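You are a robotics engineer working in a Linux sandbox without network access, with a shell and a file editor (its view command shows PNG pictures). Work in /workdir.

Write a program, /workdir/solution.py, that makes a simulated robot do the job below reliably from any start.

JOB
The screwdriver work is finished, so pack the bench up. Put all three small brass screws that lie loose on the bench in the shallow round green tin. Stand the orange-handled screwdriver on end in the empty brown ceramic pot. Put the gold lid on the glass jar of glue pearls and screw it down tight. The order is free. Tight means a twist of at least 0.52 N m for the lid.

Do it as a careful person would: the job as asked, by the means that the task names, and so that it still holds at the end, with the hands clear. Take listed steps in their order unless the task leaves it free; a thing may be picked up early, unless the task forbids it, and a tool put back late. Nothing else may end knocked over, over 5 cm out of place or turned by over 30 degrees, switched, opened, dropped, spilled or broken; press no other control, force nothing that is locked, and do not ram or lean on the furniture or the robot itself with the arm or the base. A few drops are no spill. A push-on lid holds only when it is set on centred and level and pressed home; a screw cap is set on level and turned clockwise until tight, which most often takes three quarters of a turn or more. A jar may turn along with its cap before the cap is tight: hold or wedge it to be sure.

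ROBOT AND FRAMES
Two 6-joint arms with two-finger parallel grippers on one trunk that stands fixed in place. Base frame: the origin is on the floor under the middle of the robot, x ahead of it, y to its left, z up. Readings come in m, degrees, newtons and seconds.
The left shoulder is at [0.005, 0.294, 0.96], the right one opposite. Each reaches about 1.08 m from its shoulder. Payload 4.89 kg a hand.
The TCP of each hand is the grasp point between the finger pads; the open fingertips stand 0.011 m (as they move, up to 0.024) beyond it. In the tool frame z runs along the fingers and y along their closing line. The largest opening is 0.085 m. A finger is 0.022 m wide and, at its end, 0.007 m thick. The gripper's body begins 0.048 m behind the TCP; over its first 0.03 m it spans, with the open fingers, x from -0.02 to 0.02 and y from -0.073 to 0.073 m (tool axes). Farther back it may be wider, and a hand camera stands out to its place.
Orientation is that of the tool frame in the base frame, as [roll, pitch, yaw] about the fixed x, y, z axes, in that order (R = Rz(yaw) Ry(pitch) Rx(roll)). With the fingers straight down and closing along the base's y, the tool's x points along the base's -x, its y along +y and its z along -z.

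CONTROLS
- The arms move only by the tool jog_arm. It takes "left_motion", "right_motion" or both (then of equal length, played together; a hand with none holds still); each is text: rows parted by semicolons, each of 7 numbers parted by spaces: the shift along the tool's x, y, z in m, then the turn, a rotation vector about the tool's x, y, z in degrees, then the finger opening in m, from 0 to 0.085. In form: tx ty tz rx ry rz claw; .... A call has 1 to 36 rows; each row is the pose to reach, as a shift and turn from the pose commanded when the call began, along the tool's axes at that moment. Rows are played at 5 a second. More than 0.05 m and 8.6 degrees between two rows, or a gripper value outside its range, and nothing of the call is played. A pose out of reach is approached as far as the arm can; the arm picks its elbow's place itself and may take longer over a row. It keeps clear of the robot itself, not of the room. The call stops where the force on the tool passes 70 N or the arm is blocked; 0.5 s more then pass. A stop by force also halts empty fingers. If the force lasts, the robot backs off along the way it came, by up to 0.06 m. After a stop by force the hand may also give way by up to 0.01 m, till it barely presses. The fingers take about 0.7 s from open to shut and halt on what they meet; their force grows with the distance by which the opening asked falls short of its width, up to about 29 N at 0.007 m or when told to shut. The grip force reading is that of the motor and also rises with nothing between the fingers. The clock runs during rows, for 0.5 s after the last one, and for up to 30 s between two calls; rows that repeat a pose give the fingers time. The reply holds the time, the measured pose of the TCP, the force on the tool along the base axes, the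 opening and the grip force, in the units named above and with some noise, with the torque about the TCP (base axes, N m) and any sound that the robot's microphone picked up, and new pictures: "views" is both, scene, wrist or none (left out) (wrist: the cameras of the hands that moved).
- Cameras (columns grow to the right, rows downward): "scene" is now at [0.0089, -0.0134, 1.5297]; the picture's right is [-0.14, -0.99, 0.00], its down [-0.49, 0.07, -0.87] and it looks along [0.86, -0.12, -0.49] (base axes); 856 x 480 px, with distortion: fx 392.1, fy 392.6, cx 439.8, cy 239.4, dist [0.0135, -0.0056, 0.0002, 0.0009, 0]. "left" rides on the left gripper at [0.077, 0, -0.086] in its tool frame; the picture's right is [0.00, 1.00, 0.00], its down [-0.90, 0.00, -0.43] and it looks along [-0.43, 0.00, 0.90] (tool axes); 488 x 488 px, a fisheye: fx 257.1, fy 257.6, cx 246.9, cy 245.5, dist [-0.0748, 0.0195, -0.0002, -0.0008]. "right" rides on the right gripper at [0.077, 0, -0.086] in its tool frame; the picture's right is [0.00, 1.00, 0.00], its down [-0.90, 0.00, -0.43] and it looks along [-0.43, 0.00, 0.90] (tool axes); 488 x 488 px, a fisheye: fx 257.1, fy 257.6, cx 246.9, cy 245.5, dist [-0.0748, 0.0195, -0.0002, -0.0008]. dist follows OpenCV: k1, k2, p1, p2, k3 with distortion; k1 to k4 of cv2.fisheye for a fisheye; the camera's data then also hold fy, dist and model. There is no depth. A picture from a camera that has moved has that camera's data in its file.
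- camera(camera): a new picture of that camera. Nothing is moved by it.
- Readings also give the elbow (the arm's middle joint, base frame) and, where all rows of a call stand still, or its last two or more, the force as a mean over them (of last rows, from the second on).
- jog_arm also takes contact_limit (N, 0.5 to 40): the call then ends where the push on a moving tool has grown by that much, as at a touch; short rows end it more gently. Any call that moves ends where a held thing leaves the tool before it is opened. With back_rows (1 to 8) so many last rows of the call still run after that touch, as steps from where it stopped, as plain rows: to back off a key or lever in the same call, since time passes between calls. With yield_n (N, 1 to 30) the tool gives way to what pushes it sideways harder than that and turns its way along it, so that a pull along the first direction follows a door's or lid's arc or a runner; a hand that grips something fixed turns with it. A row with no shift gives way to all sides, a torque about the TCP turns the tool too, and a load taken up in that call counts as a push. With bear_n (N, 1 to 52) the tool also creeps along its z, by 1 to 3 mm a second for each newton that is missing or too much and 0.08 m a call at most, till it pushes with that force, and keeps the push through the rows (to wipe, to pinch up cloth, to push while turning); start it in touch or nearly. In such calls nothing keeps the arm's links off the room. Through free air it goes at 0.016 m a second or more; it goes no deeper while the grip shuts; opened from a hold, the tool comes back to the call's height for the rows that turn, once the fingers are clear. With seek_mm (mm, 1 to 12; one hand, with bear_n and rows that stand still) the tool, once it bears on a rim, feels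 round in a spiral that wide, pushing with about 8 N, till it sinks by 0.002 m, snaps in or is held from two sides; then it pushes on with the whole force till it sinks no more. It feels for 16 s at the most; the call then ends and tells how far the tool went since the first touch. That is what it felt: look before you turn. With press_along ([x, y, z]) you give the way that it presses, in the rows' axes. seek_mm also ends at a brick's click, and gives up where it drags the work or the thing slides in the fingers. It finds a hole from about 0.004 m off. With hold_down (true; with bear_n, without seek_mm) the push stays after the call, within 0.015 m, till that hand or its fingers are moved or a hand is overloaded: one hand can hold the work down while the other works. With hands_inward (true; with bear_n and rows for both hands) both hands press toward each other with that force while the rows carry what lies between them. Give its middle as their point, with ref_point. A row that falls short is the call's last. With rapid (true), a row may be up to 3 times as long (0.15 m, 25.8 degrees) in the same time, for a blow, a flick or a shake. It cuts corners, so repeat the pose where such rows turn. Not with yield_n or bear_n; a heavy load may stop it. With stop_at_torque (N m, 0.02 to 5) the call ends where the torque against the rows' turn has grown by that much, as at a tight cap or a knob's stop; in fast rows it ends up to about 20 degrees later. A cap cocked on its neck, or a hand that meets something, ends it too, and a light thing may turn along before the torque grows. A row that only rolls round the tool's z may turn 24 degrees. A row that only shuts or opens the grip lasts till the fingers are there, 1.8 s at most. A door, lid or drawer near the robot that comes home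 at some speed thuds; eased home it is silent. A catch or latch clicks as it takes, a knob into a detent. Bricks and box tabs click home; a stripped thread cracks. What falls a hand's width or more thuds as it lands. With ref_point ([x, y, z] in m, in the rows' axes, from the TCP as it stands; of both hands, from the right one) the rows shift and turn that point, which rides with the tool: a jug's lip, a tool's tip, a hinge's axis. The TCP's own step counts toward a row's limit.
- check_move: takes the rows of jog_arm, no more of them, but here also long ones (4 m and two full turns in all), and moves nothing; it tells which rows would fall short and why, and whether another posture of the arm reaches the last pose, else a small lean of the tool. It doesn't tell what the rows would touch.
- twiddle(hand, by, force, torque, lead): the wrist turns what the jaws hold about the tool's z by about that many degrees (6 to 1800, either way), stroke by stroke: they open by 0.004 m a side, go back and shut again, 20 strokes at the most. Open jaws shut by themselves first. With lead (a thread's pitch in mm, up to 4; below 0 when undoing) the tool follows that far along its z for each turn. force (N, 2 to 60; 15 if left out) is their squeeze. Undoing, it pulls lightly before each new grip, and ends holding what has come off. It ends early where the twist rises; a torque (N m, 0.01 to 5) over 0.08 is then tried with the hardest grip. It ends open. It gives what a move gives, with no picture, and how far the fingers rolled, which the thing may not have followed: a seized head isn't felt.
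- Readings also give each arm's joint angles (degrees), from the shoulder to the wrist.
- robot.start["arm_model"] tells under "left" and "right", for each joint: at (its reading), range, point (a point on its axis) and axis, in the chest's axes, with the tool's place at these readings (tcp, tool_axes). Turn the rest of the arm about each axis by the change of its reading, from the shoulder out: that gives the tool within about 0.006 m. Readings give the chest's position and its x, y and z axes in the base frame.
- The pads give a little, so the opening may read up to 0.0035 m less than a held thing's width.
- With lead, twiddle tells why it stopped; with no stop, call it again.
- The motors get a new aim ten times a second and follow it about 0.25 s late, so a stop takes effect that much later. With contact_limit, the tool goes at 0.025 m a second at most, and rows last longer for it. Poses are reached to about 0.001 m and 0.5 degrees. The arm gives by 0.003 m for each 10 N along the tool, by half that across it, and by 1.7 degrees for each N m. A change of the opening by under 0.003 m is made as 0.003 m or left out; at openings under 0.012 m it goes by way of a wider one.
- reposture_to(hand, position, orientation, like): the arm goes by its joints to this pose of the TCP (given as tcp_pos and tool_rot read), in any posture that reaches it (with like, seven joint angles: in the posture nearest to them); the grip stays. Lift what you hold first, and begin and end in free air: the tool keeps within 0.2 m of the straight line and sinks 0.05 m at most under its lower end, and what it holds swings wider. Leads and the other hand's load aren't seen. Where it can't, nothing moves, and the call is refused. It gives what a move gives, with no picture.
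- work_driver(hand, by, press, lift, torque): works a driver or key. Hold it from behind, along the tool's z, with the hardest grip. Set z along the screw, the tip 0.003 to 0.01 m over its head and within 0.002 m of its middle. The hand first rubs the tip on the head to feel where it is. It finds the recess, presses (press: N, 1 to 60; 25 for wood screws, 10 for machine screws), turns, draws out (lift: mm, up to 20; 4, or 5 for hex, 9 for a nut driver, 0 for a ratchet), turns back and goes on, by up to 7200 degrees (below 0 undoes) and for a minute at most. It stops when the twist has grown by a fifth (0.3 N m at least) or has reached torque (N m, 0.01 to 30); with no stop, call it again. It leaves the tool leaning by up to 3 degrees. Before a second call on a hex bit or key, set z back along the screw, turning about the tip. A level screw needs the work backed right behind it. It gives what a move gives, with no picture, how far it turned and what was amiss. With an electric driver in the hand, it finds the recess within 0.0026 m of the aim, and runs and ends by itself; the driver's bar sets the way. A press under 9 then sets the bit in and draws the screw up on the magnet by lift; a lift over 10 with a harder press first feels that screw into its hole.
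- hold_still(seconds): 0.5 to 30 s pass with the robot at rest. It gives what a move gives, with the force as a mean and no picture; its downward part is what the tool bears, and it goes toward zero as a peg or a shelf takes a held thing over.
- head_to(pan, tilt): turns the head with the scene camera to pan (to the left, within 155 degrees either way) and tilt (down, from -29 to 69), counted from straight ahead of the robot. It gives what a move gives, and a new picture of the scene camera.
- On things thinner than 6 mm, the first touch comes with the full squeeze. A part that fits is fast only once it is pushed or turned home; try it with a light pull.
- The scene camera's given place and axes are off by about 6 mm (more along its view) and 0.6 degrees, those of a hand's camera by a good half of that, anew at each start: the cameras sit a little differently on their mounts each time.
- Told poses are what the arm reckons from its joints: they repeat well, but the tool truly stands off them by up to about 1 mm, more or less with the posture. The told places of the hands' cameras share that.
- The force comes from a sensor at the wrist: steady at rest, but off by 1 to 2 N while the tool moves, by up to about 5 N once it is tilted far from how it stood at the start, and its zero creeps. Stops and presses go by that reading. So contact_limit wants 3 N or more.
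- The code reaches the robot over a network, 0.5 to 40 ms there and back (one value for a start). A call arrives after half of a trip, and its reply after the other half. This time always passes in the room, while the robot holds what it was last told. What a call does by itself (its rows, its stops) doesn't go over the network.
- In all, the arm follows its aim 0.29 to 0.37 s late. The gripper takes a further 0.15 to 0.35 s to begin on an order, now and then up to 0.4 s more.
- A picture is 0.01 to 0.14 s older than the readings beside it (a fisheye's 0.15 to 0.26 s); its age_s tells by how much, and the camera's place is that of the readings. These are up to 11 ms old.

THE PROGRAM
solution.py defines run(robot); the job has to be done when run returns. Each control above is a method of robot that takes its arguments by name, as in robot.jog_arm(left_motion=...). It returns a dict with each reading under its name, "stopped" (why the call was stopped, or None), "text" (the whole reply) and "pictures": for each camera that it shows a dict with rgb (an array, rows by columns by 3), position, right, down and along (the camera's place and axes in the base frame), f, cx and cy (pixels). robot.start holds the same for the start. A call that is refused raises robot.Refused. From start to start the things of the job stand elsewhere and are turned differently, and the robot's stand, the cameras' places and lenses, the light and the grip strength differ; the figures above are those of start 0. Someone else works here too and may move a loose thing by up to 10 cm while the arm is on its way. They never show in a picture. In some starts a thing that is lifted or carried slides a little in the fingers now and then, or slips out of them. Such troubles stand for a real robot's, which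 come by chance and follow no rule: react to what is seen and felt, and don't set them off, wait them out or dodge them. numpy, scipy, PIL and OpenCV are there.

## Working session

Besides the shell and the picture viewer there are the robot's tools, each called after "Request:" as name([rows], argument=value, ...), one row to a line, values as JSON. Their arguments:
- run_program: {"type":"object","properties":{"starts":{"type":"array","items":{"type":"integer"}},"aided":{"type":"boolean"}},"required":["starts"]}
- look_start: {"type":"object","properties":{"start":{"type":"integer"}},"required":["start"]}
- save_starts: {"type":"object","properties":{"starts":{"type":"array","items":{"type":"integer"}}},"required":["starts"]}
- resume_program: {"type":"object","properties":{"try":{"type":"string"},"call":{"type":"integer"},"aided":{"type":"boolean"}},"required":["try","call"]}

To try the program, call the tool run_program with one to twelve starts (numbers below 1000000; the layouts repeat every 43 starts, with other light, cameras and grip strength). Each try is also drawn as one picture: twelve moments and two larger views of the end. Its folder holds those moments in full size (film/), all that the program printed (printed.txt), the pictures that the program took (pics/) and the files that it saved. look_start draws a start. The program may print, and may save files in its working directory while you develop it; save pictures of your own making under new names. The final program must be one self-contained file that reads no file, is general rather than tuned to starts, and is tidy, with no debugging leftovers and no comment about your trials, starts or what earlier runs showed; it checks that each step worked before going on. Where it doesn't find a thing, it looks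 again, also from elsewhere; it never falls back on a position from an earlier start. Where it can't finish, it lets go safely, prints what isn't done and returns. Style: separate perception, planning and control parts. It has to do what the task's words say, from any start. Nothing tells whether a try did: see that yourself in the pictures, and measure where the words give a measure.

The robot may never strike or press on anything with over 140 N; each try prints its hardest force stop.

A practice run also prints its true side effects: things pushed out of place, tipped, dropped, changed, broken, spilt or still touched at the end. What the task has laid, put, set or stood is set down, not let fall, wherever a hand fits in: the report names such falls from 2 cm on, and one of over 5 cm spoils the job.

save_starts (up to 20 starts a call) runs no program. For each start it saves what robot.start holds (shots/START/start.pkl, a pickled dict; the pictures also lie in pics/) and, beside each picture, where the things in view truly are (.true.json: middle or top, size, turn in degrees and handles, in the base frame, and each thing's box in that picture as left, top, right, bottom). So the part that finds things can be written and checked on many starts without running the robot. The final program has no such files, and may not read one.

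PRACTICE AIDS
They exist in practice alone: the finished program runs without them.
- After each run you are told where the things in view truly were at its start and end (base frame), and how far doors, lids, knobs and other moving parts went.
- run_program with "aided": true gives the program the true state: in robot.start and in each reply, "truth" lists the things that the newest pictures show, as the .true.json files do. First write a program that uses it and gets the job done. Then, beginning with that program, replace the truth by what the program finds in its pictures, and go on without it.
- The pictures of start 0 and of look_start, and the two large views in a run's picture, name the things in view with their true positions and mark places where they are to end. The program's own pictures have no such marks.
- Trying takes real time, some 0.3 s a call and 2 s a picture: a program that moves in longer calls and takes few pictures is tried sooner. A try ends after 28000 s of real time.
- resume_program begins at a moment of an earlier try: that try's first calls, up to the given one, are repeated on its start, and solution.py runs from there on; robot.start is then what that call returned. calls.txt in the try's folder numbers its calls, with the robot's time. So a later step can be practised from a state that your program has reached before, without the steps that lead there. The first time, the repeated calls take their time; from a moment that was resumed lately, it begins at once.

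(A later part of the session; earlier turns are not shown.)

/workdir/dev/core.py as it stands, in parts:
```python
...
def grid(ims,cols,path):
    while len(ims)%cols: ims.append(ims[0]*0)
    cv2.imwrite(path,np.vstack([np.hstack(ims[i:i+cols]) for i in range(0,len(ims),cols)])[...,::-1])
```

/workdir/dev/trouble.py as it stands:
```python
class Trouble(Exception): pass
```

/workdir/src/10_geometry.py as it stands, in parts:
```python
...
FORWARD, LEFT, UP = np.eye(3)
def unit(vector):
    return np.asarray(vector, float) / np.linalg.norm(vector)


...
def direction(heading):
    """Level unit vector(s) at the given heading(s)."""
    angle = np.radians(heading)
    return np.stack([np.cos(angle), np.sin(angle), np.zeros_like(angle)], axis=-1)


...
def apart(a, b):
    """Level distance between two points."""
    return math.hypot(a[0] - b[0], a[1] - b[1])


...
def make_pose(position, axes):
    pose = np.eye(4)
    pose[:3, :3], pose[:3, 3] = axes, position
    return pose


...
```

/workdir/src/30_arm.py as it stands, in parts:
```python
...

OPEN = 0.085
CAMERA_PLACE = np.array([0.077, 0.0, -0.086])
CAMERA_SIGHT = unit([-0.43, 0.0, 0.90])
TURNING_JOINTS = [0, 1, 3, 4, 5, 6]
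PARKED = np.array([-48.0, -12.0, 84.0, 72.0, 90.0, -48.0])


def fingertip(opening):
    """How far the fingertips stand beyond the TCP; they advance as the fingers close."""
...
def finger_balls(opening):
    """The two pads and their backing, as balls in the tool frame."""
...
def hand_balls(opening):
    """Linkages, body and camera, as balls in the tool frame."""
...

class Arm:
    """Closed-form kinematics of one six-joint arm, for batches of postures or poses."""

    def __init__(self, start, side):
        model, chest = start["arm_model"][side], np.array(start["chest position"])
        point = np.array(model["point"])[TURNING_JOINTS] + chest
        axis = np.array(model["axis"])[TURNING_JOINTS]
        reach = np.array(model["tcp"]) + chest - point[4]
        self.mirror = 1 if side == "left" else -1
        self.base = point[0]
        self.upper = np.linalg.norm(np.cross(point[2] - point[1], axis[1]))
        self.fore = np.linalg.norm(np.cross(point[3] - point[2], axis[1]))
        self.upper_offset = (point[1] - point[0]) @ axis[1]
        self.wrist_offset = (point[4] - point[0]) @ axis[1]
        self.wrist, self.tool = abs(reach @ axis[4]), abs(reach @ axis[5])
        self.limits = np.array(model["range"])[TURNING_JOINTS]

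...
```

View /workdir/dev/v.png

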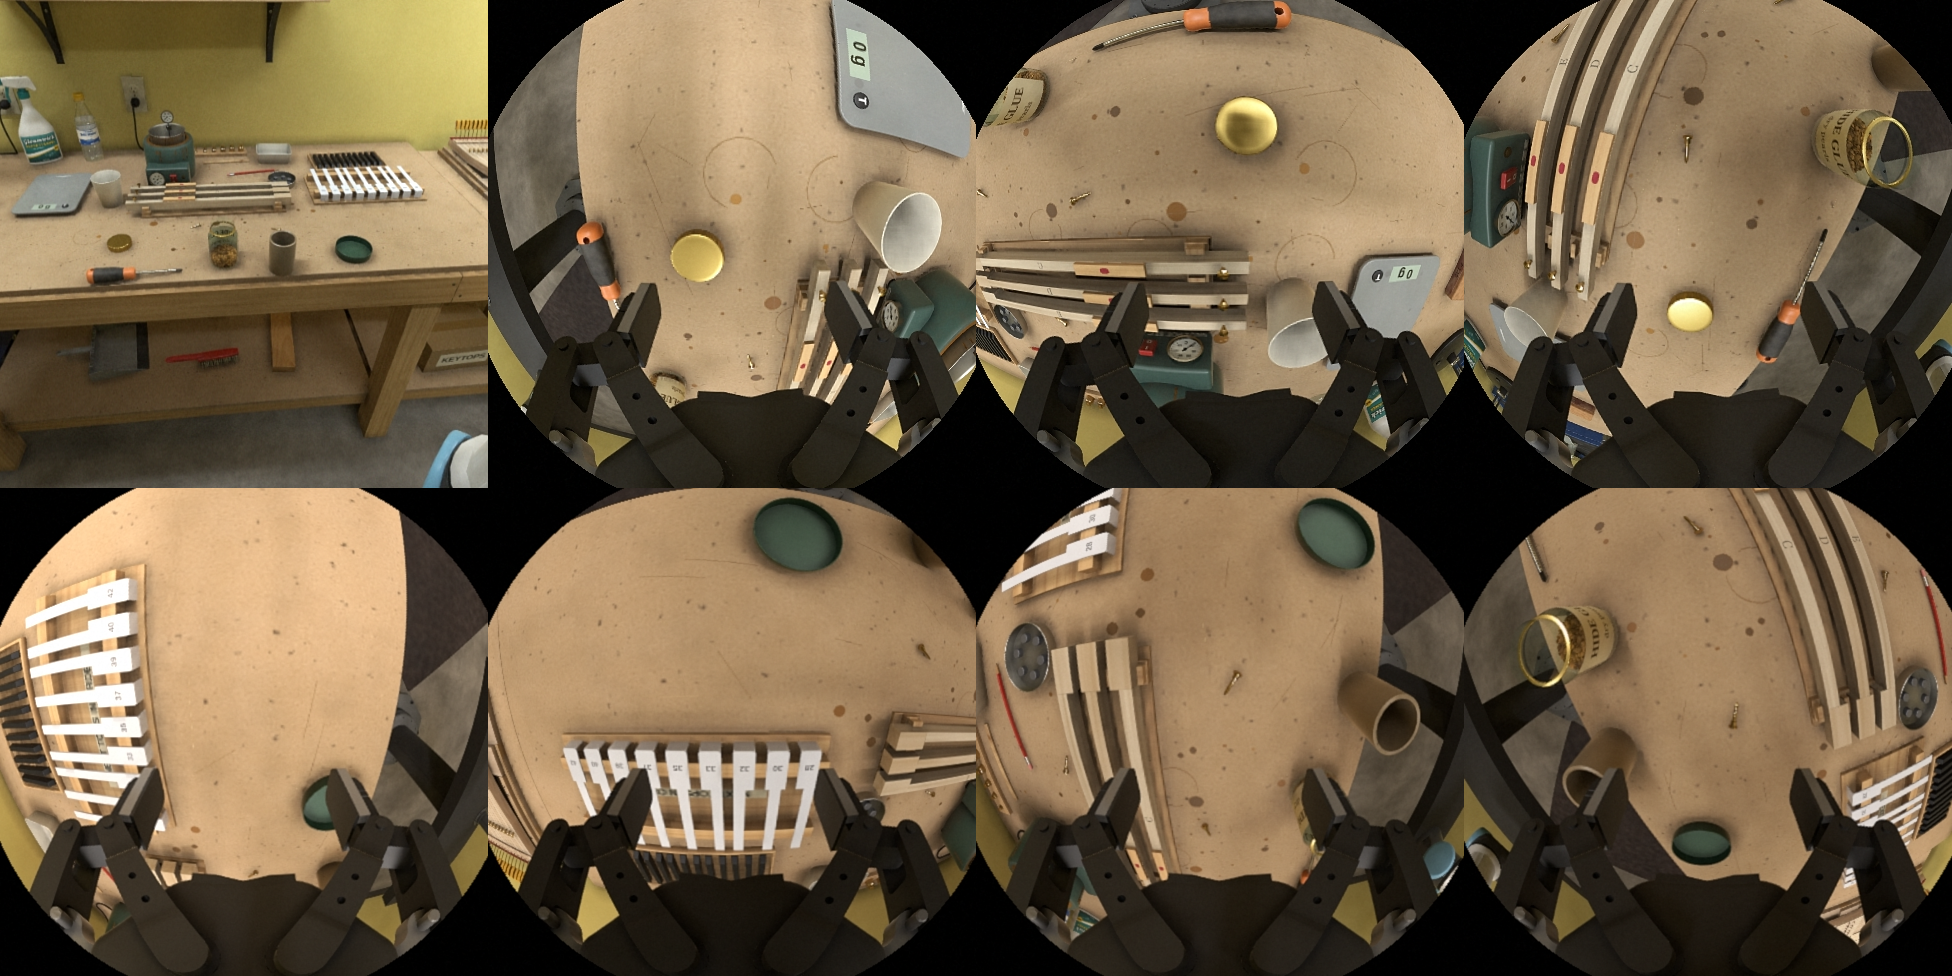

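```bash
cd /workdir && python3 - <<'EOF'
import re
s=open('src/30_arm.py').read()
a=s.index('OPEN = 0.085'); b=s.index('class Arm')
head=s[:a]; shapes=s[a:b]; rest=s[b:]
shapes=shapes.replace('TURNING_JOINTS = [0, 1, 3, 4, 5, 6]\nPARKED = np.array([-48.0, -12.0, 84.0, 72.0, 90.0, -48.0])\n','')
open('src/15_shapes.py','w').write('\n\n'+shapes.rstrip()+'\n')
open('src/30_arm.py','w').write(head+'TURNING_JOINTS = [0, 1, 3, 4, 5, 6]\nPARKED = np.array([-48.0, -12.0, 84.0, 72.0, 90.0, -48.0])\n\n\n'+rest)
EOF
cat > src/20_view.py <<'EOF'


# ======================================================================================
# Perception
# ======================================================================================

@dataclass(frozen=True)
class Grid:
    """A level raster over the bench: rows run along x, columns along y."""
    corner: tuple
    shape: tuple
    cell: float

    @classmethod
    def between(cls, low, high, cell):
        return cls((low[0], low[1]), tuple(round((high[i] - low[i]) / cell) + 1 for i in (0, 1)), cell)

    @classmethod
    def around(cls, point, radius, cell):
        return cls.between(np.subtract(point[:2], radius), np.add(point[:2], radius), cell)

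    def place(self, index, z):
        level = np.asarray(index, float) * self.cell + self.corner
        return np.concatenate([level, np.full(level.shape[:-1] + (1,), z)], axis=-1)

    def index(self, points):
        return (np.asarray(points)[..., :2] - self.corner) / self.cell

    def points(self, z):
        return self.place(np.moveaxis(np.indices(self.shape), 0, -1), z)


class Lens:
    """One camera's optics, and how its true mount differs from the told one."""

    def __init__(self, picture):
        self.fisheye = picture.get("model") == "fisheye"
        self.focal = np.array([picture["f"], picture.get("fy", picture["f"])])
        self.centre = np.array([picture["cx"], picture["cy"]])
        self.bend = np.array(picture.get("dist", np.zeros(5)))
        self.mount = np.zeros(6)

    def _spread(self, angle):
        k = self.bend
        if self.fisheye:
            return angle * np.polyval([k[3], k[2], k[1], k[0], 1.0], angle ** 2)
        slope = np.tan(np.minimum(angle, 1.2))
        return slope * np.polyval([k[4], k[1], k[0], 1.0], slope ** 2)

    def pixels(self, local):
        aside = np.hypot(local[..., 0], local[..., 1]) + 1e-9
        scale = self._spread(np.arctan2(aside, local[..., 2])) / aside
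        return local[..., :2] * scale[..., None] * self.focal + self.centre

    def rays(self, pixels):
        flat = (np.asarray(pixels, float) - self.centre) / self.focal
        spread, angles = np.linalg.norm(flat, axis=-1, keepdims=True) + 1e-9, np.linspace(0, 1.2, 400)
        angle = np.interp(spread, self._spread(angles), angles)
        return np.concatenate([flat / spread * np.sin(angle), np.cos(angle)], axis=-1)


class View:
    """One picture, in log colours, with the parts masked out that show the robot's own hand."""

    def __init__(self, picture, lens, opening=None):
        self.lens = lens
        self.told = make_pose(picture["position"], np.column_stack(
            [picture["right"], picture["down"], picture["along"]]))
        self.colour = np.log(picture["rgb"].astype(np.float32) + 8.0)
        self.clear = np.ones(self.colour.shape[:2], np.uint8)
        if opening is not None:
            self._mask_hand(opening)

    def _mask_hand(self, opening):
        rows, columns = np.indices(self.clear.shape)
        self.clear[np.hypot(columns - self.lens.centre[0], rows - self.lens.centre[1]) > IMAGE_CIRCLE] = 0
        balls = np.vstack([finger_balls(opening), hand_balls(opening)])
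        local = (balls[:, :3] - CAMERA_PLACE) @ CAMERA_AXES
        for centre, radius in zip(local, balls[:, 3]):
            distance = np.linalg.norm(centre)
            if centre[2] > 0.4 * distance and distance > 2 * radius:
                size = self.lens.focal[0] * math.asin((radius + 0.002) / distance)
                cv2.circle(self.clear, tuple(int(v) for v in self.lens.pixels(centre)), int(size), 0, -1)

    @property
    def pose(self):
        mount = self.lens.mount
        return self.told @ make_pose(mount[:3], Rotation.from_rotvec(mount[3:]).as_matrix())

    def pixels(self, points):
        pose = self.pose
        return self.lens.pixels((points - pose[:3, 3]) @ pose[:3, :3])

    def hits(self, pixels, z):
        """Where the rays through these pixels meet the level plane at height z."""
        pose = self.pose
        rays = self.lens.rays(pixels) @ pose[:3, :3].T
        return pose[:3, 3] + rays * ((z - pose[2, 3]) / rays[..., 2:])

    def sample(self, points):
        """The colours seen at a two-dimensional array of points, and which of them are in sight."""
        where = self.pixels(points).astype(np.float32)
        return (cv2.remap(self.colour, where, None, cv2.INTER_LINEAR, borderMode=cv2.BORDER_REPLICATE),
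                cv2.remap(self.clear, where, None, cv2.INTER_NEAREST) > 0)
EOF
python3 - <<'EOF'
s=open('/workdir/src/15_shapes.py').read()
s=s.replace('CAMERA_SIGHT = unit([-0.43, 0.0, 0.90])\n','CAMERA_AXES = np.column_stack([LEFT, unit([-0.90, 0.0, -0.43]), unit([-0.43, 0.0, 0.90])])\nIMAGE_CIRCLE = 262\n')
open('/workdir/src/15_shapes.py','w').write(s)
EOF
cat > dev/lib.py <<'EOF'
import glob,pickle,sys,time
src=''.join(open(f).read() for f in sorted(glob.glob('/workdir/src/*.py')))
if 'class Trouble' not in src: src='class Trouble(Exception): pass\n'+src
open('/tmp/sol_all.py','w').write(src)
exec(compile(src,'/tmp/sol_all.py','exec'))
STARTS=sorted(int(f.split('/')[-1][:-4]) for f in glob.glob('/workdir/dev/data/*.pkl'))
def load(i):
    d=pickle.load(open(f'/workdir/dev/data/{i}.pkl','rb')); L={}; V=[]
    for s,p,T in d['views']:
        L.setdefault(s,Lens(p)); v=View(p,L[s],None if s=='scene' else OPEN); v.side=s; v.rgb=p['rgb']; V.append(v)
    tr={}
    for t in d['truth']: tr.setdefault(t['name'],[]).append(t)
    return V[0],V[1:],tr,d['off']
def topdown(a):
    return np.ascontiguousarray(a[::-1,::-1])
def save(img,name='/workdir/dev/v.png'):
    cv2.imwrite(name,np.clip(img,0,255).astype('u1')[...,::-1] if img.ndim==3 else np.clip(img,0,255).astype('u1'))
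EOF
cat > /tmp/t.py <<'EOF'
exec(open('/workdir/dev/lib.py').read())
sc,V,tr,off=load(28)
v=V[2]; im=v.rgb.copy(); im[v.clear==0]=im[v.clear==0]//2+np.array([0,0,120],'u1')
g=(np.hypot(*(np.indices((488,488))-np.array([245.5,246.9])[:,None,None]))).astype(int)
print([(r,int(v.rgb[g==r].mean())) for r in range(250,290,4)])
save(im)
for i in STARTS[:10]:
    sc,V,tr,off=load(i); G=Grid.between((0.63+off[0],-0.6),(0.88+off[0],0.4),0.004); out=[]
    for v in V:
        c,ok=v.sample(G.points(0.935)); m=np.median(c[ok],axis=0); out.append('%.2f/%.2f/%.2f'%(m[1],m[0]-m[1],m[1]-m[2]))
    print(i,' '.join(out))
EOF
python3 /tmp/t.py
```

```text
[(250, 74), (254, 73), (258, 75), (262, 78), (266, 85), (270, 0), (274, 0), (278, 0), (282, 0), (286, 0)]
0 4.90/0.18/0.30 4.86/0.17/0.28 4.80/0.18/0.29 4.92/0.16/0.27 4.74/0.17/0.27 4.78/0.17/0.27 4.82/0.17/0.27
1 5.22/0.11/0.21 5.16/0.12/0.21 5.30/0.12/0.21 5.18/0.15/0.19 4.94/0.15/0.21 4.96/0.15/0.21 4.96/0.15/0.21
2 5.05/0.19/0.30 4.93/0.20/0.31 4.98/0.20/0.31 5.05/0.17/0.28 4.91/0.17/0.29 4.87/0.17/0.29 4.85/0.18/0.29
3 5.10/0.18/0.27 5.01/0.18/0.29 4.94/0.19/0.29 5.25/0.21/0.26 5.02/0.21/0.28 5.07/0.21/0.28 5.08/0.21/0.28
4 4.96/0.16/0.29 4.92/0.16/0.30 4.94/0.16/0.29 5.08/0.17/0.29 5.01/0.18/0.30 4.90/0.19/0.29 4.92/0.19/0.30
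5 5.14/0.19/0.24 5.06/0.20/0.27 5.04/0.20/0.26 5.21/0.15/0.18 5.10/0.15/0.19 5.10/0.15/0.21 5.06/0.15/0.21
7 5.12/0.17/0.27 4.99/0.17/0.28 4.95/0.18/0.27 4.99/0.16/0.27 4.80/0.17/0.27 4.79/0.17/0.27 4.77/0.17/0.27
8 5.14/0.13/0.24 5.14/0.14/0.23 5.12/0.14/0.24 5.31/0.11/0.22 5.12/0.11/0.24 5.10/0.11/0.24 4.96/0.11/0.24
10 5.06/0.13/0.19 4.94/0.14/0.20 4.97/0.14/0.20 5.03/0.13/0.19 4.79/0.14/0.19 4.86/0.14/0.19 4.94/0.14/0.19
11 5.04/0.18/0.29 5.03/0.18/0.27 5.06/0.18/0.28 5.33/0.14/0.26 5.07/0.14/0.28 5.19/0.14/0.27 5.20/0.14/0.27
```

```bash
cd /workdir && sed -i 's/IMAGE_CIRCLE = 262/IMAGE_CIRCLE = 264/' src/15_shapes.py && cat > src/21_calib.py <<'EOF'


def blur(image, sigma):
    return cv2.GaussianBlur(image.astype(np.float32), (0, 0), sigma)


def shrink(mask, cells):
    return cv2.erode(mask.astype(np.uint8), np.ones((2 * cells + 1,) * 2, np.uint8)) > 0


def peak(score):
    """Index of the largest value, to a fraction of a cell, and that value."""
    top = np.array(np.unravel_index(np.argmax(score), score.shape))
    index = top.astype(float)
    for axis, step in enumerate(np.eye(2, dtype=int)):
        if 0 < top[axis] < score.shape[axis] - 1:
            before, at, after = (score[tuple(top + k * step)] for k in (-1, 0, 1))
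            index[axis] += 0.5 * (after - before) / (2 * at - before - after + 1e-9)
    return index, float(score[tuple(top)])


def match_specks(views, grid, level, half=10, reach=14):
    """Specks of the bench top that show in two views, as {(view, view): (pixels, pixels)}."""
    plans = []
    for view in views:
        colour, seen = view.sample(grid.points(level))
        grey = colour.mean(axis=-1)
        seen &= np.linalg.norm(grid.points(level) - view.pose[:3, 3], axis=-1) < 1.5 * (view.pose[2, 3] - level)
        calm = shrink(seen & (np.abs(blur(grey, 3) - blur(grey, 12)) < 0.12), half)
        plans.append((blur(grey, 1) - blur(grey, 5), calm))
    matches, size = {}, half + reach
    for (a, (first, calm)), (b, (second, also_calm)) in itertools.combinations(enumerate(plans), 2):
        usable = np.pad((calm & also_calm)[size:-size, size:-size], size).astype(np.uint8)
        corners = cv2.goodFeaturesToTrack(first, 60, 0.03, 12, mask=usable, blockSize=5)
        pairs = []
        for column, row in [] if corners is None else corners[:, 0].astype(int):
            likeness = cv2.matchTemplate(second[row - size:row + size + 1, column - size:column + size + 1],
                                         first[row - half:row + half + 1, column - half:column + half + 1],
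                                         cv2.TM_CCOEFF_NORMED)
            index, best = peak(likeness)
            if best > 0.7:
                pairs.append([(row, column), index - reach + (row, column)])
        if pairs:
            places = grid.place(pairs, level)
            matches[views[a], views[b]] = views[a].pixels(places[:, 0]), views[b].pixels(places[:, 1])
    return matches


def calibrate(views, grid, level):
    """Corrects the cameras' mounts until all views agree on the specks; returns the bench's height."""
    matches = match_specks(views, grid, level)
    lenses = list({view.lens: None for view in views})
    spread = np.concatenate([[0.001], np.tile([0.002] * 3 + [0.005] * 3, len(lenses))])

    def misfit(guess):
        change = guess * spread
        for lens, mount in zip(lenses, change[1:].reshape(-1, 6)):
            lens.mount = mount
        gaps = [a.hits(first, level + change[0]) - b.hits(second, level + change[0])
                for (a, b), (first, second) in matches.items()]
        gaps = np.concatenate([np.zeros((0, 3))] + gaps)[:, :2] / 0.0005
        weights = (1 + np.sum(gaps ** 2, axis=1, keepdims=True)) ** -0.25
        return np.concatenate([(gaps * weights).ravel(), guess])

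    rough = optimize.least_squares(misfit, np.zeros(len(spread))).x
    fine = optimize.least_squares(misfit, rough, loss="cauchy", f_scale=1.5).x
    misfit(fine)
    calibrate.debug = matches
    return level + fine[0] * spread[0]
EOF
cat > /tmp/t.py <<'EOF'
exec(open('/workdir/dev/lib.py').read())
np.set_printoptions(precision=1,suppress=True,linewidth=200)
M={}
for i in STARTS:
    sc,V,tr,off=load(i); t=time.time(); G=Grid.between((0.6+off[0],-0.75),(1.1+off[0],0.6),0.001)
    z=calibrate(V,G,0.935); m=calibrate.debug
    g=np.concatenate([np.linalg.norm(a.hits(p,z)-b.hits(q,z),axis=1) for (a,b),(p,q) in m.items()])
    M[i]=(z,V[0].lens.mount,V[-1].lens.mount)
    print(i,len(g),'med %.2f in %.2f'%(np.median(g)*1e3,(g<0.001).mean()),'z %.4f'%z,V[0].lens.mount*1e3,V[-1].lens.mount*1e3,'%.1fs'%(time.time()-t))
pickle.dump(M,open('/workdir/dev/mounts.pkl','wb'))
EOF
python3 /tmp/t.py
```

```text
0 321 med 0.48 in 0.85 z 0.9352 [  0.8   0.9  -0.4  -1.5 -10.4   4.3] [-0.5  5.2  4.1  7.2  2.3  3.8] 4.8s
1 266 med 0.59 in 0.74 z 0.9351 [-3.2  2.1  1.6 -0.8  7.2 -3.5] [-0.7  0.3  2.9  9.8 -0.6  4.4] 3.6s
2 235 med 0.43 in 0.93 z 0.9351 [ 0.5  0.7  7.  -2.9  2.4 -4.8] [-1.3  1.1  2.5 -1.  -0.3 -3.7] 4.7s
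3 315 med 0.56 in 0.75 z 0.9346 [ 1.7  2.3  1.6 -2.  -0.6 -1.6] [ 2.6 -0.4 -5.7 13.5  2.8  2.4] 5.3s
4 240 med 0.52 in 0.79 z 0.9352 [-0.6  2.   1.7 -9.1  6.4  0.8] [ 3.5 -0.3 -6.1  0.1  4.6 -1.1] 3.9s
5 257 med 0.42 in 0.89 z 0.9347 [ 2.9 -2.4 -3.1 -3.5 -3.8 -0.2] [ 2.3  0.3 -1.4  5.4  3.5 -1.1] 3.3s
7 258 med 0.49 in 0.79 z 0.9354 [-0.6 -0.9  0.2  1.3  4.   0.7] [ 1.3  4.1  2.9 -0.3  0.9  0. ] 4.4s
8 297 med 0.42 in 0.89 z 0.9349 [-5.9 -1.7 -0.  -3.3  7.9 -2.3] [2.9 0.8 0.1 3.2 0.1 0.7] 3.8s
10 284 med 1.01 in 0.49 z 0.9345 [ 0.1  1.5  6.5 -0.7  7.   5.3] [-4.9  1.5 -8.2  0.3  2.8  1.7] 5.4s
11 285 med 0.39 in 0.74 z 0.9350 [ 4.   0.5 -4.6 -5.  -2.  -7.2] [-0.9 -0.2  6.7  2.7  0.3 -0.8] 5.0s
12 211 med 0.54 in 0.75 z 0.9354 [ 1.1  1.   1.6  1.4 -3.9  5.7] [ 1.4  0.5  0.6 -2.5 -0.1  0.6] 5.5s
14 272 med 0.53 in 0.87 z 0.9344 [0.1 2.2 1.1 2.5 3.  0.3] [-1.4  1.4 -4.7  2.9  0.  -0.1] 4.2s
15 273 med 0.44 in 0.81 z 0.9349 [-2.8  0.2 -5.   1.4 -8.  -0.9] [ 3.2  3.4  2.5  2.7 -2.9 -5.2] 5.4s
16 297 med 0.47 in 0.75 z 0.9343 [ 2.   2.5 -0.6  4.1 -4.2  5.4] [-1.9 -0.4 -5.7 -1.5 -3.5 -2.5] 6.0s
17 250 med 0.56 in 0.81 z 0.9344 [ 0.9 -5.1 -1.2 -0.9  3.1 -6.7] [-1.  -0.9 -3.1  3.8 -9.7 -6.5] 6.0s
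18 335 med 0.42 in 0.87 z 0.9342 [ 4.   4.6 -3.6  1.3 -8.4 -2. ] [ 3.4 -3.8 -1.8  0.1 -3.9 -0.8] 6.2s
20 302 med 0.41 in 0.76 z 0.9343 [-1.   1.3 -1.6 -2.5  3.9  7.9] [ 3.1 -1.7 -1.3  3.9  2.5 -4.8] 5.5s
21 244 med 0.49 in 0.75 z 0.9354 [ 3.5 -0.3  1.4 -0.9 -4.2 -1.1] [ 2.4  0.9  7.3  0.7 -6.4 -2.1] 4.8s
22 286 med 0.49 in 0.77 z 0.9349 [ 2.3 -0.8 -2.3  1.1  4.5 -2.9] [ 2.9  3.8  4.3 -3.1 -3.9 -0.4] 4.5s
23 361 med 0.44 in 0.75 z 0.9348 [ 1.  -0.5  6.6 -2.   1.6 -3.9] [-1.5  2.8 -1.5 -2.4  2.4 -2.6] 6.2s
25 263 med 0.75 in 0.60 z 0.9343 [-1.6  2.7 -2.1 -2.9  1.   1.4] [-2.2 -3.5 -0.6  5.   3.1 -0.1] 7.5s
27 245 med 0.47 in 0.91 z 0.9351 [-0.6  0.5 -0.3 -8.3 -8.2 -0.3] [ 1.5 -1.2 -3.5  0.4  1.8 -1.5] 7.3s
28 347 med 0.47 in 0.90 z 0.9319 [-5.2  0.2 -0.1 -4.   5.5 -0.4] [ 1.5  1.5 -1.  -3.   0.4 -0.2] 7.6s
29 293 med 0.52 in 0.77 z 0.9352 [-0.3  0.8  4.2 -1.   1.2 -0. ] [-0.8 -0.5  7.2 -6.5 -4.   0.2] 4.4s
```

```bash
cd /workdir && python3 - <<'EOF'
s=open('src/21_calib.py').read()
a=s.index('def match_specks')
s=s[:a]+'''def match_specks(views, grid, level, half=10, reach=14):
    """Specks of the bench top that show in two views: the views' numbers and the specks' rays."""
    points, plans = grid.points(level), []
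    for view in views:
        colour, seen = view.sample(points)
        grey, eye = colour.mean(axis=-1), view.pose[:3, 3]
        seen &= np.linalg.norm(points - eye, axis=-1) < 1.5 * (eye[2] - level)
        calm = shrink(seen & (np.abs(blur(grey, 3) - blur(grey, 12)) < 0.12), half)
        plans.append((blur(grey, 1) - blur(grey, 5), calm))
    numbers, rays, size = [], [], half + reach
    for pair in itertools.combinations(range(len(views)), 2):
        (first, calm), (second, also_calm) = (plans[number] for number in pair)
        usable = np.pad((calm & also_calm)[size:-size, size:-size], size).astype(np.uint8)
        corners = cv2.goodFeaturesToTrack(first, 60, 0.03, 12, mask=usable, blockSize=5)
        for column, row in [] if corners is None else corners[:, 0].astype(int):
            index, likeness = peak(cv2.matchTemplate(
                second[row - size:row + size + 1, column - size:column + size + 1],
                first[row - half:row + half + 1, column - half:column + half + 1], cv2.TM_CCOEFF_NORMED))
            if likeness > 0.7:
                places = grid.place([(row, column), index - reach + (row, column)], level)
                numbers.append(pair)
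                rays.append([(place - views[number].pose[:3, 3]) @ views[number].pose[:3, :3]
                             for number, place in zip(pair, places)])
    return np.array(numbers, int).reshape(-1, 2), np.array(rays).reshape(-1, 2, 3)


def calibrate(views, grid, level):
    """Corrects the cameras' mounts until the views agree on the specks; returns the bench's height.

    Each view may also stand off by a little on its own, as the arm does from posture to posture.
    """
    numbers, rays = match_specks(views, grid, level)
    lenses = list(dict.fromkeys(view.lens for view in views))
    owner = [lenses.index(view.lens) for view in views]
    told = np.array([view.told for view in views])
    spread = np.concatenate([[0.001], np.tile([0.003] * 3 + [0.005] * 3, len(lenses)),
                             np.full(3 * len(views), 0.0005)])

    def unpack(guess):
        rise, mounts, offsets = np.split(guess * spread, [1, 1 + 6 * len(lenses)])
        return level + rise[0], mounts.reshape(-1, 6), offsets.reshape(-1, 3)

    def gaps(guess):
        height, mounts, offsets = unpack(guess)
        eyes = told[:, :3, 3] + np.einsum("vij,vj->vi", told[:, :3, :3], mounts[owner, :3]) + offsets
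        axes = told[:, :3, :3] @ Rotation.from_rotvec(mounts[owner, 3:]).as_matrix()
        sight = np.einsum("mkij,mkj->mki", axes[numbers], rays)
        hits = eyes[numbers] + sight * (height - eyes[numbers][..., 2:]) / sight[..., 2:]
        return hits[:, 0, :2] - hits[:, 1, :2]

    guess = np.zeros(len(spread))
    for tolerance in (0.008, 0.004, 0.002, 0.001, 0.0007, 0.0007):
        weights = 1 / (1 + np.sum(gaps(guess) ** 2, axis=1, keepdims=True) / tolerance ** 2) / 0.0005
        guess = optimize.least_squares(lambda x: np.concatenate([(gaps(x) * weights).ravel(), x]), guess).x
    height, mounts, _ = unpack(guess)
    for lens, mount in zip(lenses, mounts):
        lens.mount = mount
    calibrate.debug = gaps(guess), unpack(guess)[2]
    return height
'''
open('src/21_calib.py','w').write(s)
EOF
cat > /tmp/t.py <<'EOF'
exec(open('/workdir/dev/lib.py').read())
np.set_printoptions(precision=1,suppress=True,linewidth=200)
M={}
for i in STARTS:
    sc,V,tr,off=load(i); t=time.time(); G=Grid.between((0.6+off[0],-0.75),(1.1+off[0],0.6),0.001)
    z=calibrate(V,G,0.935); g,o=calibrate.debug; g=np.linalg.norm(g,axis=1)
    M[i]=(z,V[0].lens.mount,V[-1].lens.mount)
    if i in(0,2,3,10,14,25,28): print(i,len(g),'med %.2f in %.2f'%(np.median(g)*1e3,(g<0.001).mean()),'z %.4f'%z,V[0].lens.mount*1e3,V[-1].lens.mount*1e3,'off %.1f'%(abs(o).max()*1e3),'%.1fs'%(time.time()-t))
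print(np.array([m[0]-0.935 for m in M.values()])*1e3)
pickle.dump(M,open('/workdir/dev/mounts.pkl','wb'))
EOF
OMP_NUM_THREADS=1 python3 /tmp/t.py
cat >> dev/lib.py <<'EOF'
def loadc(i):
    sc,V,tr,off=load(i); z,a,b=pickle.load(open('/workdir/dev/mounts.pkl','rb'))[i]
    V[0].lens.mount=a; V[-1].lens.mount=b
    return sc,V,tr,off,z
EOF
```

```text
0 321 med 0.25 in 0.98 z 0.9351 [-0.8  0.7 -0.3 -2.1 -5.5  4. ] [ 0.4  4.6  3.9  5.5 -1.2  4.2] off 0.5 6.5s
2 235 med 0.28 in 0.97 z 0.9357 [ 0.4  0.9  6.1 -2.9  2.6 -6.3] [-1.1  1.5  2.2 -0.4 -0.6 -3.5] off 0.4 2.7s
3 315 med 0.27 in 0.99 z 0.9345 [ 1.3  1.9  2.4 -3.3  1.  -1.7] [ 2.4 -0.7 -6.1 13.1  3.3  4.3] off 0.9 2.4s
10 284 med 0.25 in 0.97 z 0.9347 [ 2.5  1.9  6.3  0.6 -0.6  0.4] [-4.5  0.5 -8.2 -1.8  1.8  2.8] off 1.4 3.0s
14 272 med 0.38 in 0.92 z 0.9345 [0.4 1.4 0.7 0.1 2.1 1.3] [-1.2  1.3 -4.5  2.5 -0.6 -0.9] off 0.4 3.1s
25 263 med 0.30 in 0.97 z 0.9347 [-1.3  2.7 -1.7 -3.2 -0.2  2.3] [-2.4 -3.3 -1.7  5.9  3.2 -0.9] off 1.1 2.3s
28 347 med 0.30 in 0.95 z 0.9343 [-4.3  0.9 -2.2 -5.1  3.1  0.2] [ 1.5  2.4 -3.1 -3.1  0.7 -1.3] off 0.7 2.1s
[ 0.1  0.3  0.7 -0.5 -0.3 -0.3  0.1  0.  -0.3  0.3  0.2 -0.5 -0.4 -0.7 -0.2 -0.6 -0.3  0.7  0.   0.3 -0.3 -0.3 -0.7  1. ]
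```

```bash
cd /workdir && cat > /tmp/t.py <<'EOF'
exec(open('/workdir/dev/lib.py').read())
rows=[]
for name,h in (('jar of glue pearls',0.092),('jar of glue pearls',0.108),('brush jar',0.085),('lid',0.015),('green tin',0.02)):
  for rank in (0,1):
    row=[]
    for i in STARTS[:14]:
        sc,V,tr,off,z=loadc(i); c=tr[name][0]['centre']; G=Grid.around(c,0.06,0.001); out=[]
        for v in V:
            col,ok=v.sample(G.points(0.935+h)); 
            if ok[25:-25,25:-25].mean()>0.9: out.append((apart(v.pose[:3,3],c),np.exp(col)-8))
        out.sort(key=lambda a:a[0])
        row.append(topdown(out[rank][1]) if len(out)>rank else np.zeros((121,121,3)))
    if not(h==0.108 and rank): rows.append(np.hstack(row))
save(np.vstack(rows))
EOF
python3 /tmp/t.py
```

```text
(no output)
```

View /workdir/dev/v.png

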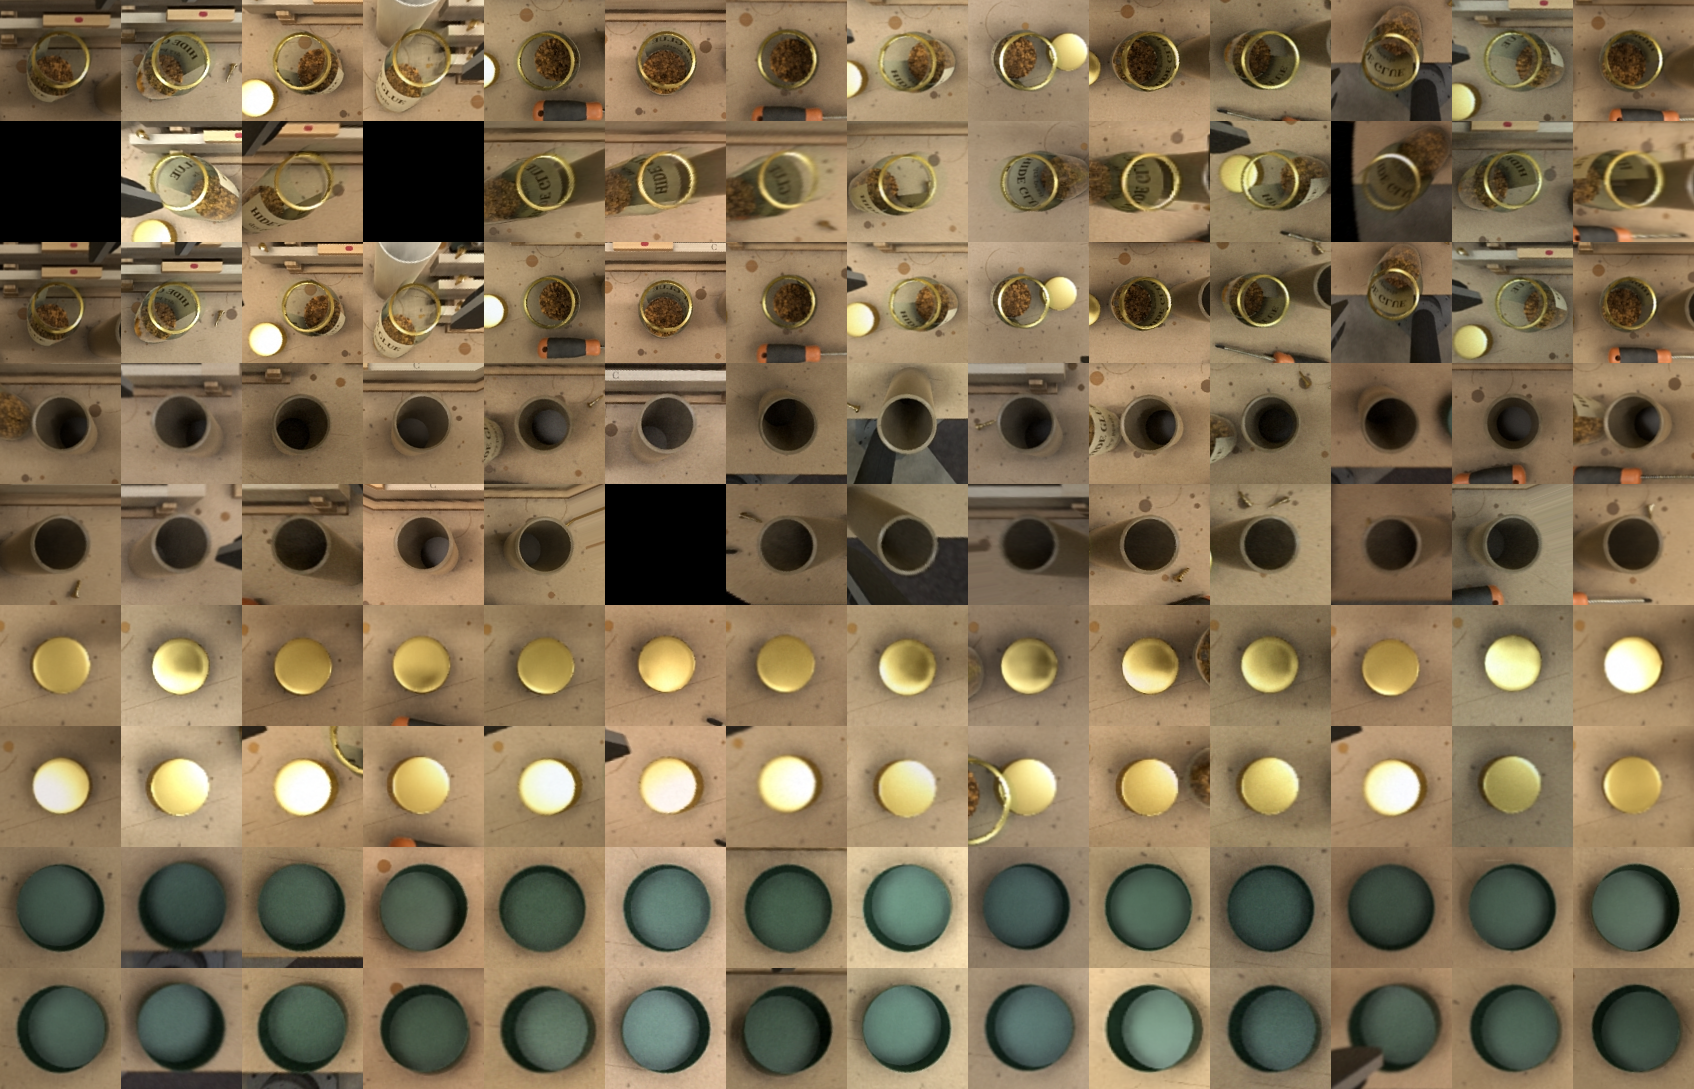

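```bash
cd /workdir && python3 - <<'EOF'
s=open('src/20_view.py').read()
s=s.replace('''    """One picture, in log colours, with the parts masked out that show the robot's own hand."""
''','''    """One picture, with the parts masked out that show the robot's own hand.

    Its three tones are log ratios to the bench's colour: lighter, redder (than green) and
    yellower (green over blue). That takes out exposure and colour cast.
    """
''')
s=s.replace('''        self.colour = np.log(picture["rgb"].astype(np.float32) + 8.0)
        self.clear = np.ones(self.colour.shape[:2], np.uint8)
        if opening is not None:
            self._mask_hand(opening)
''','''        red, green, blue = np.moveaxis(np.log(picture["rgb"].astype(np.float32) + 8.0), -1, 0)
        self.clear = np.ones(red.shape, np.uint8)
        if opening is not None:
            self._mask_hand(opening)
        tones = np.dstack([(red + green + blue) / 3, red - green, green - blue])
        wooden = (self.clear > 0) & (red > green + 0.04) & (green > blue + 0.08) & (green > math.log(55))
        self.tones = tones - np.median(tones[wooden if wooden.any() else self.clear > 0], axis=0)
''')
s=s.replace('The colours seen at','The tones seen at').replace('cv2.remap(self.colour,','cv2.remap(self.tones,')
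open('src/20_view.py','w').write(s)
s=open('src/21_calib.py').read()
s=s.replace('''        colour, seen = view.sample(points)
        grey, eye = colour.mean(axis=-1), view.pose[:3, 3]
''','''        tones, seen = view.sample(points)
        grey, eye = tones[..., 0], view.pose[:3, 3]
''')
open('src/21_calib.py','w').write(s)
EOF
cat > /tmp/t.py <<'EOF'
exec(open('/workdir/dev/lib.py').read())
np.set_printoptions(precision=2,suppress=True,linewidth=200)
S={}
for i in STARTS:
    sc,V,tr,off,z=loadc(i)
    def add(key,c,h,r0,r1,dmax=0.2):
        G=Grid.around(c,r1,0.001); P=G.points(0.935+h); r=np.linalg.norm(P[...,:2]-np.array(c[:2]),axis=-1)
        for v in V:
            if apart(v.pose[:3,3],c)>dmax: continue
            t,ok=v.sample(P); m=(r>=r0)&(r<=r1)
            if ok[m].all(): S.setdefault(key,[]).append(np.percentile(t[m],[20,50,80],axis=0))
    add('tin',tr['green tin'][0]['centre'],0.02,0,0.04)
    add('lid',tr['lid'][0]['centre'],0.015,0,0.026)
    add('bench',tr['lid'][0]['centre'],0.0,0.04,0.05)
    c=tr['brush jar'][0]['centre']; add('pot in',c,0.085,0,0.024); add('pot rim',c,0.085,0.027,0.029)
    c=tr['jar of glue pearls'][0]['centre']; add('jar ring',c,0.092,0.0265,0.0285); add('jar in',c,0.092,0.0,0.022); add('jar out',c,0.092,0.032,0.036)
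    d=tr['cross screwdriver'][0]; u=direction(d['yaw']); c=np.array(d['centre'])
    add('butt',c-u*0.094,0.02,0,0.005); add('collar',c-u*0.007,0.02,0,0.006); add('grip',c-u*0.05,0.025,0,0.01)
    for s in tr['spare capstan']: add('screw',s['centre'],0.005,0,0.002)
for k,v in S.items():
    v=np.array(v)[:,1]; print(k,len(v),'  '.join(str(np.percentile(v[:,j],[0,5,50,95,100])) for j in range(3)))
EOF
python3 /tmp/t.py
```

```text
tin 47 [-0.74 -0.7  -0.53 -0.34 -0.27]  [-0.4  -0.39 -0.37 -0.33 -0.33]  [-0.15 -0.14 -0.11 -0.06 -0.06]
lid 54 [-0.2  -0.07  0.2   0.67  0.7 ]  [-0.2  -0.18 -0.03 -0.   -0.  ]  [-0.29 -0.23  0.29  0.37  0.37]
bench 54 [-0.2  -0.17 -0.08  0.11  0.18]  [-0.01 -0.    0.01  0.02  0.02]  [-0.02 -0.    0.01  0.02  0.03]
pot in 49 [-1.7  -1.54 -1.17 -0.99 -0.92]  [-0.04 -0.01  0.    0.03  0.05]  [-0.02 -0.    0.04  0.13  0.15]
pot rim 47 [-0.41 -0.37 -0.2  -0.06 -0.03]  [-0.05 -0.04 -0.02 -0.01  0.  ]  [-0.04 -0.03 -0.    0.04  0.05]
jar ring 40 [-0.47 -0.44 -0.15  0.01  0.1 ]  [-0.06 -0.05 -0.02  0.01  0.03]  [0.21 0.22 0.3  0.38 0.46]
jar in 43 [-1.33 -1.06 -0.56  0.04  0.06]  [-0.14 -0.11 -0.04  0.18  0.2 ]  [-0.12 -0.03  0.13  0.35  0.4 ]
jar out 39 [-0.69 -0.6  -0.15  0.03  0.06]  [-0.08 -0.08 -0.    0.02  0.02]  [-0.08 -0.01  0.02  0.07  0.11]
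butt 57 [-1.31 -1.06 -0.16  0.1   0.12]  [0.2  0.24 0.33 0.44 0.53]  [0.05 0.1  0.19 0.38 0.4 ]
collar 57 [-0.16 -0.1   0.03  0.12  0.18]  [0.22 0.25 0.3  0.34 0.36]  [0.09 0.11 0.15 0.23 0.26]
grip 60 [-0.79 -0.74 -0.59 -0.5  -0.45]  [-0.14 -0.13 -0.12 -0.11 -0.11]  [-0.21 -0.2  -0.19 -0.17 -0.15]
screw 168 [-1.29 -0.62 -0.23  0.18  0.45]  [-0.13 -0.06  0.02  0.1   0.14]  [-0.17 -0.06  0.12  0.34  0.47]
```

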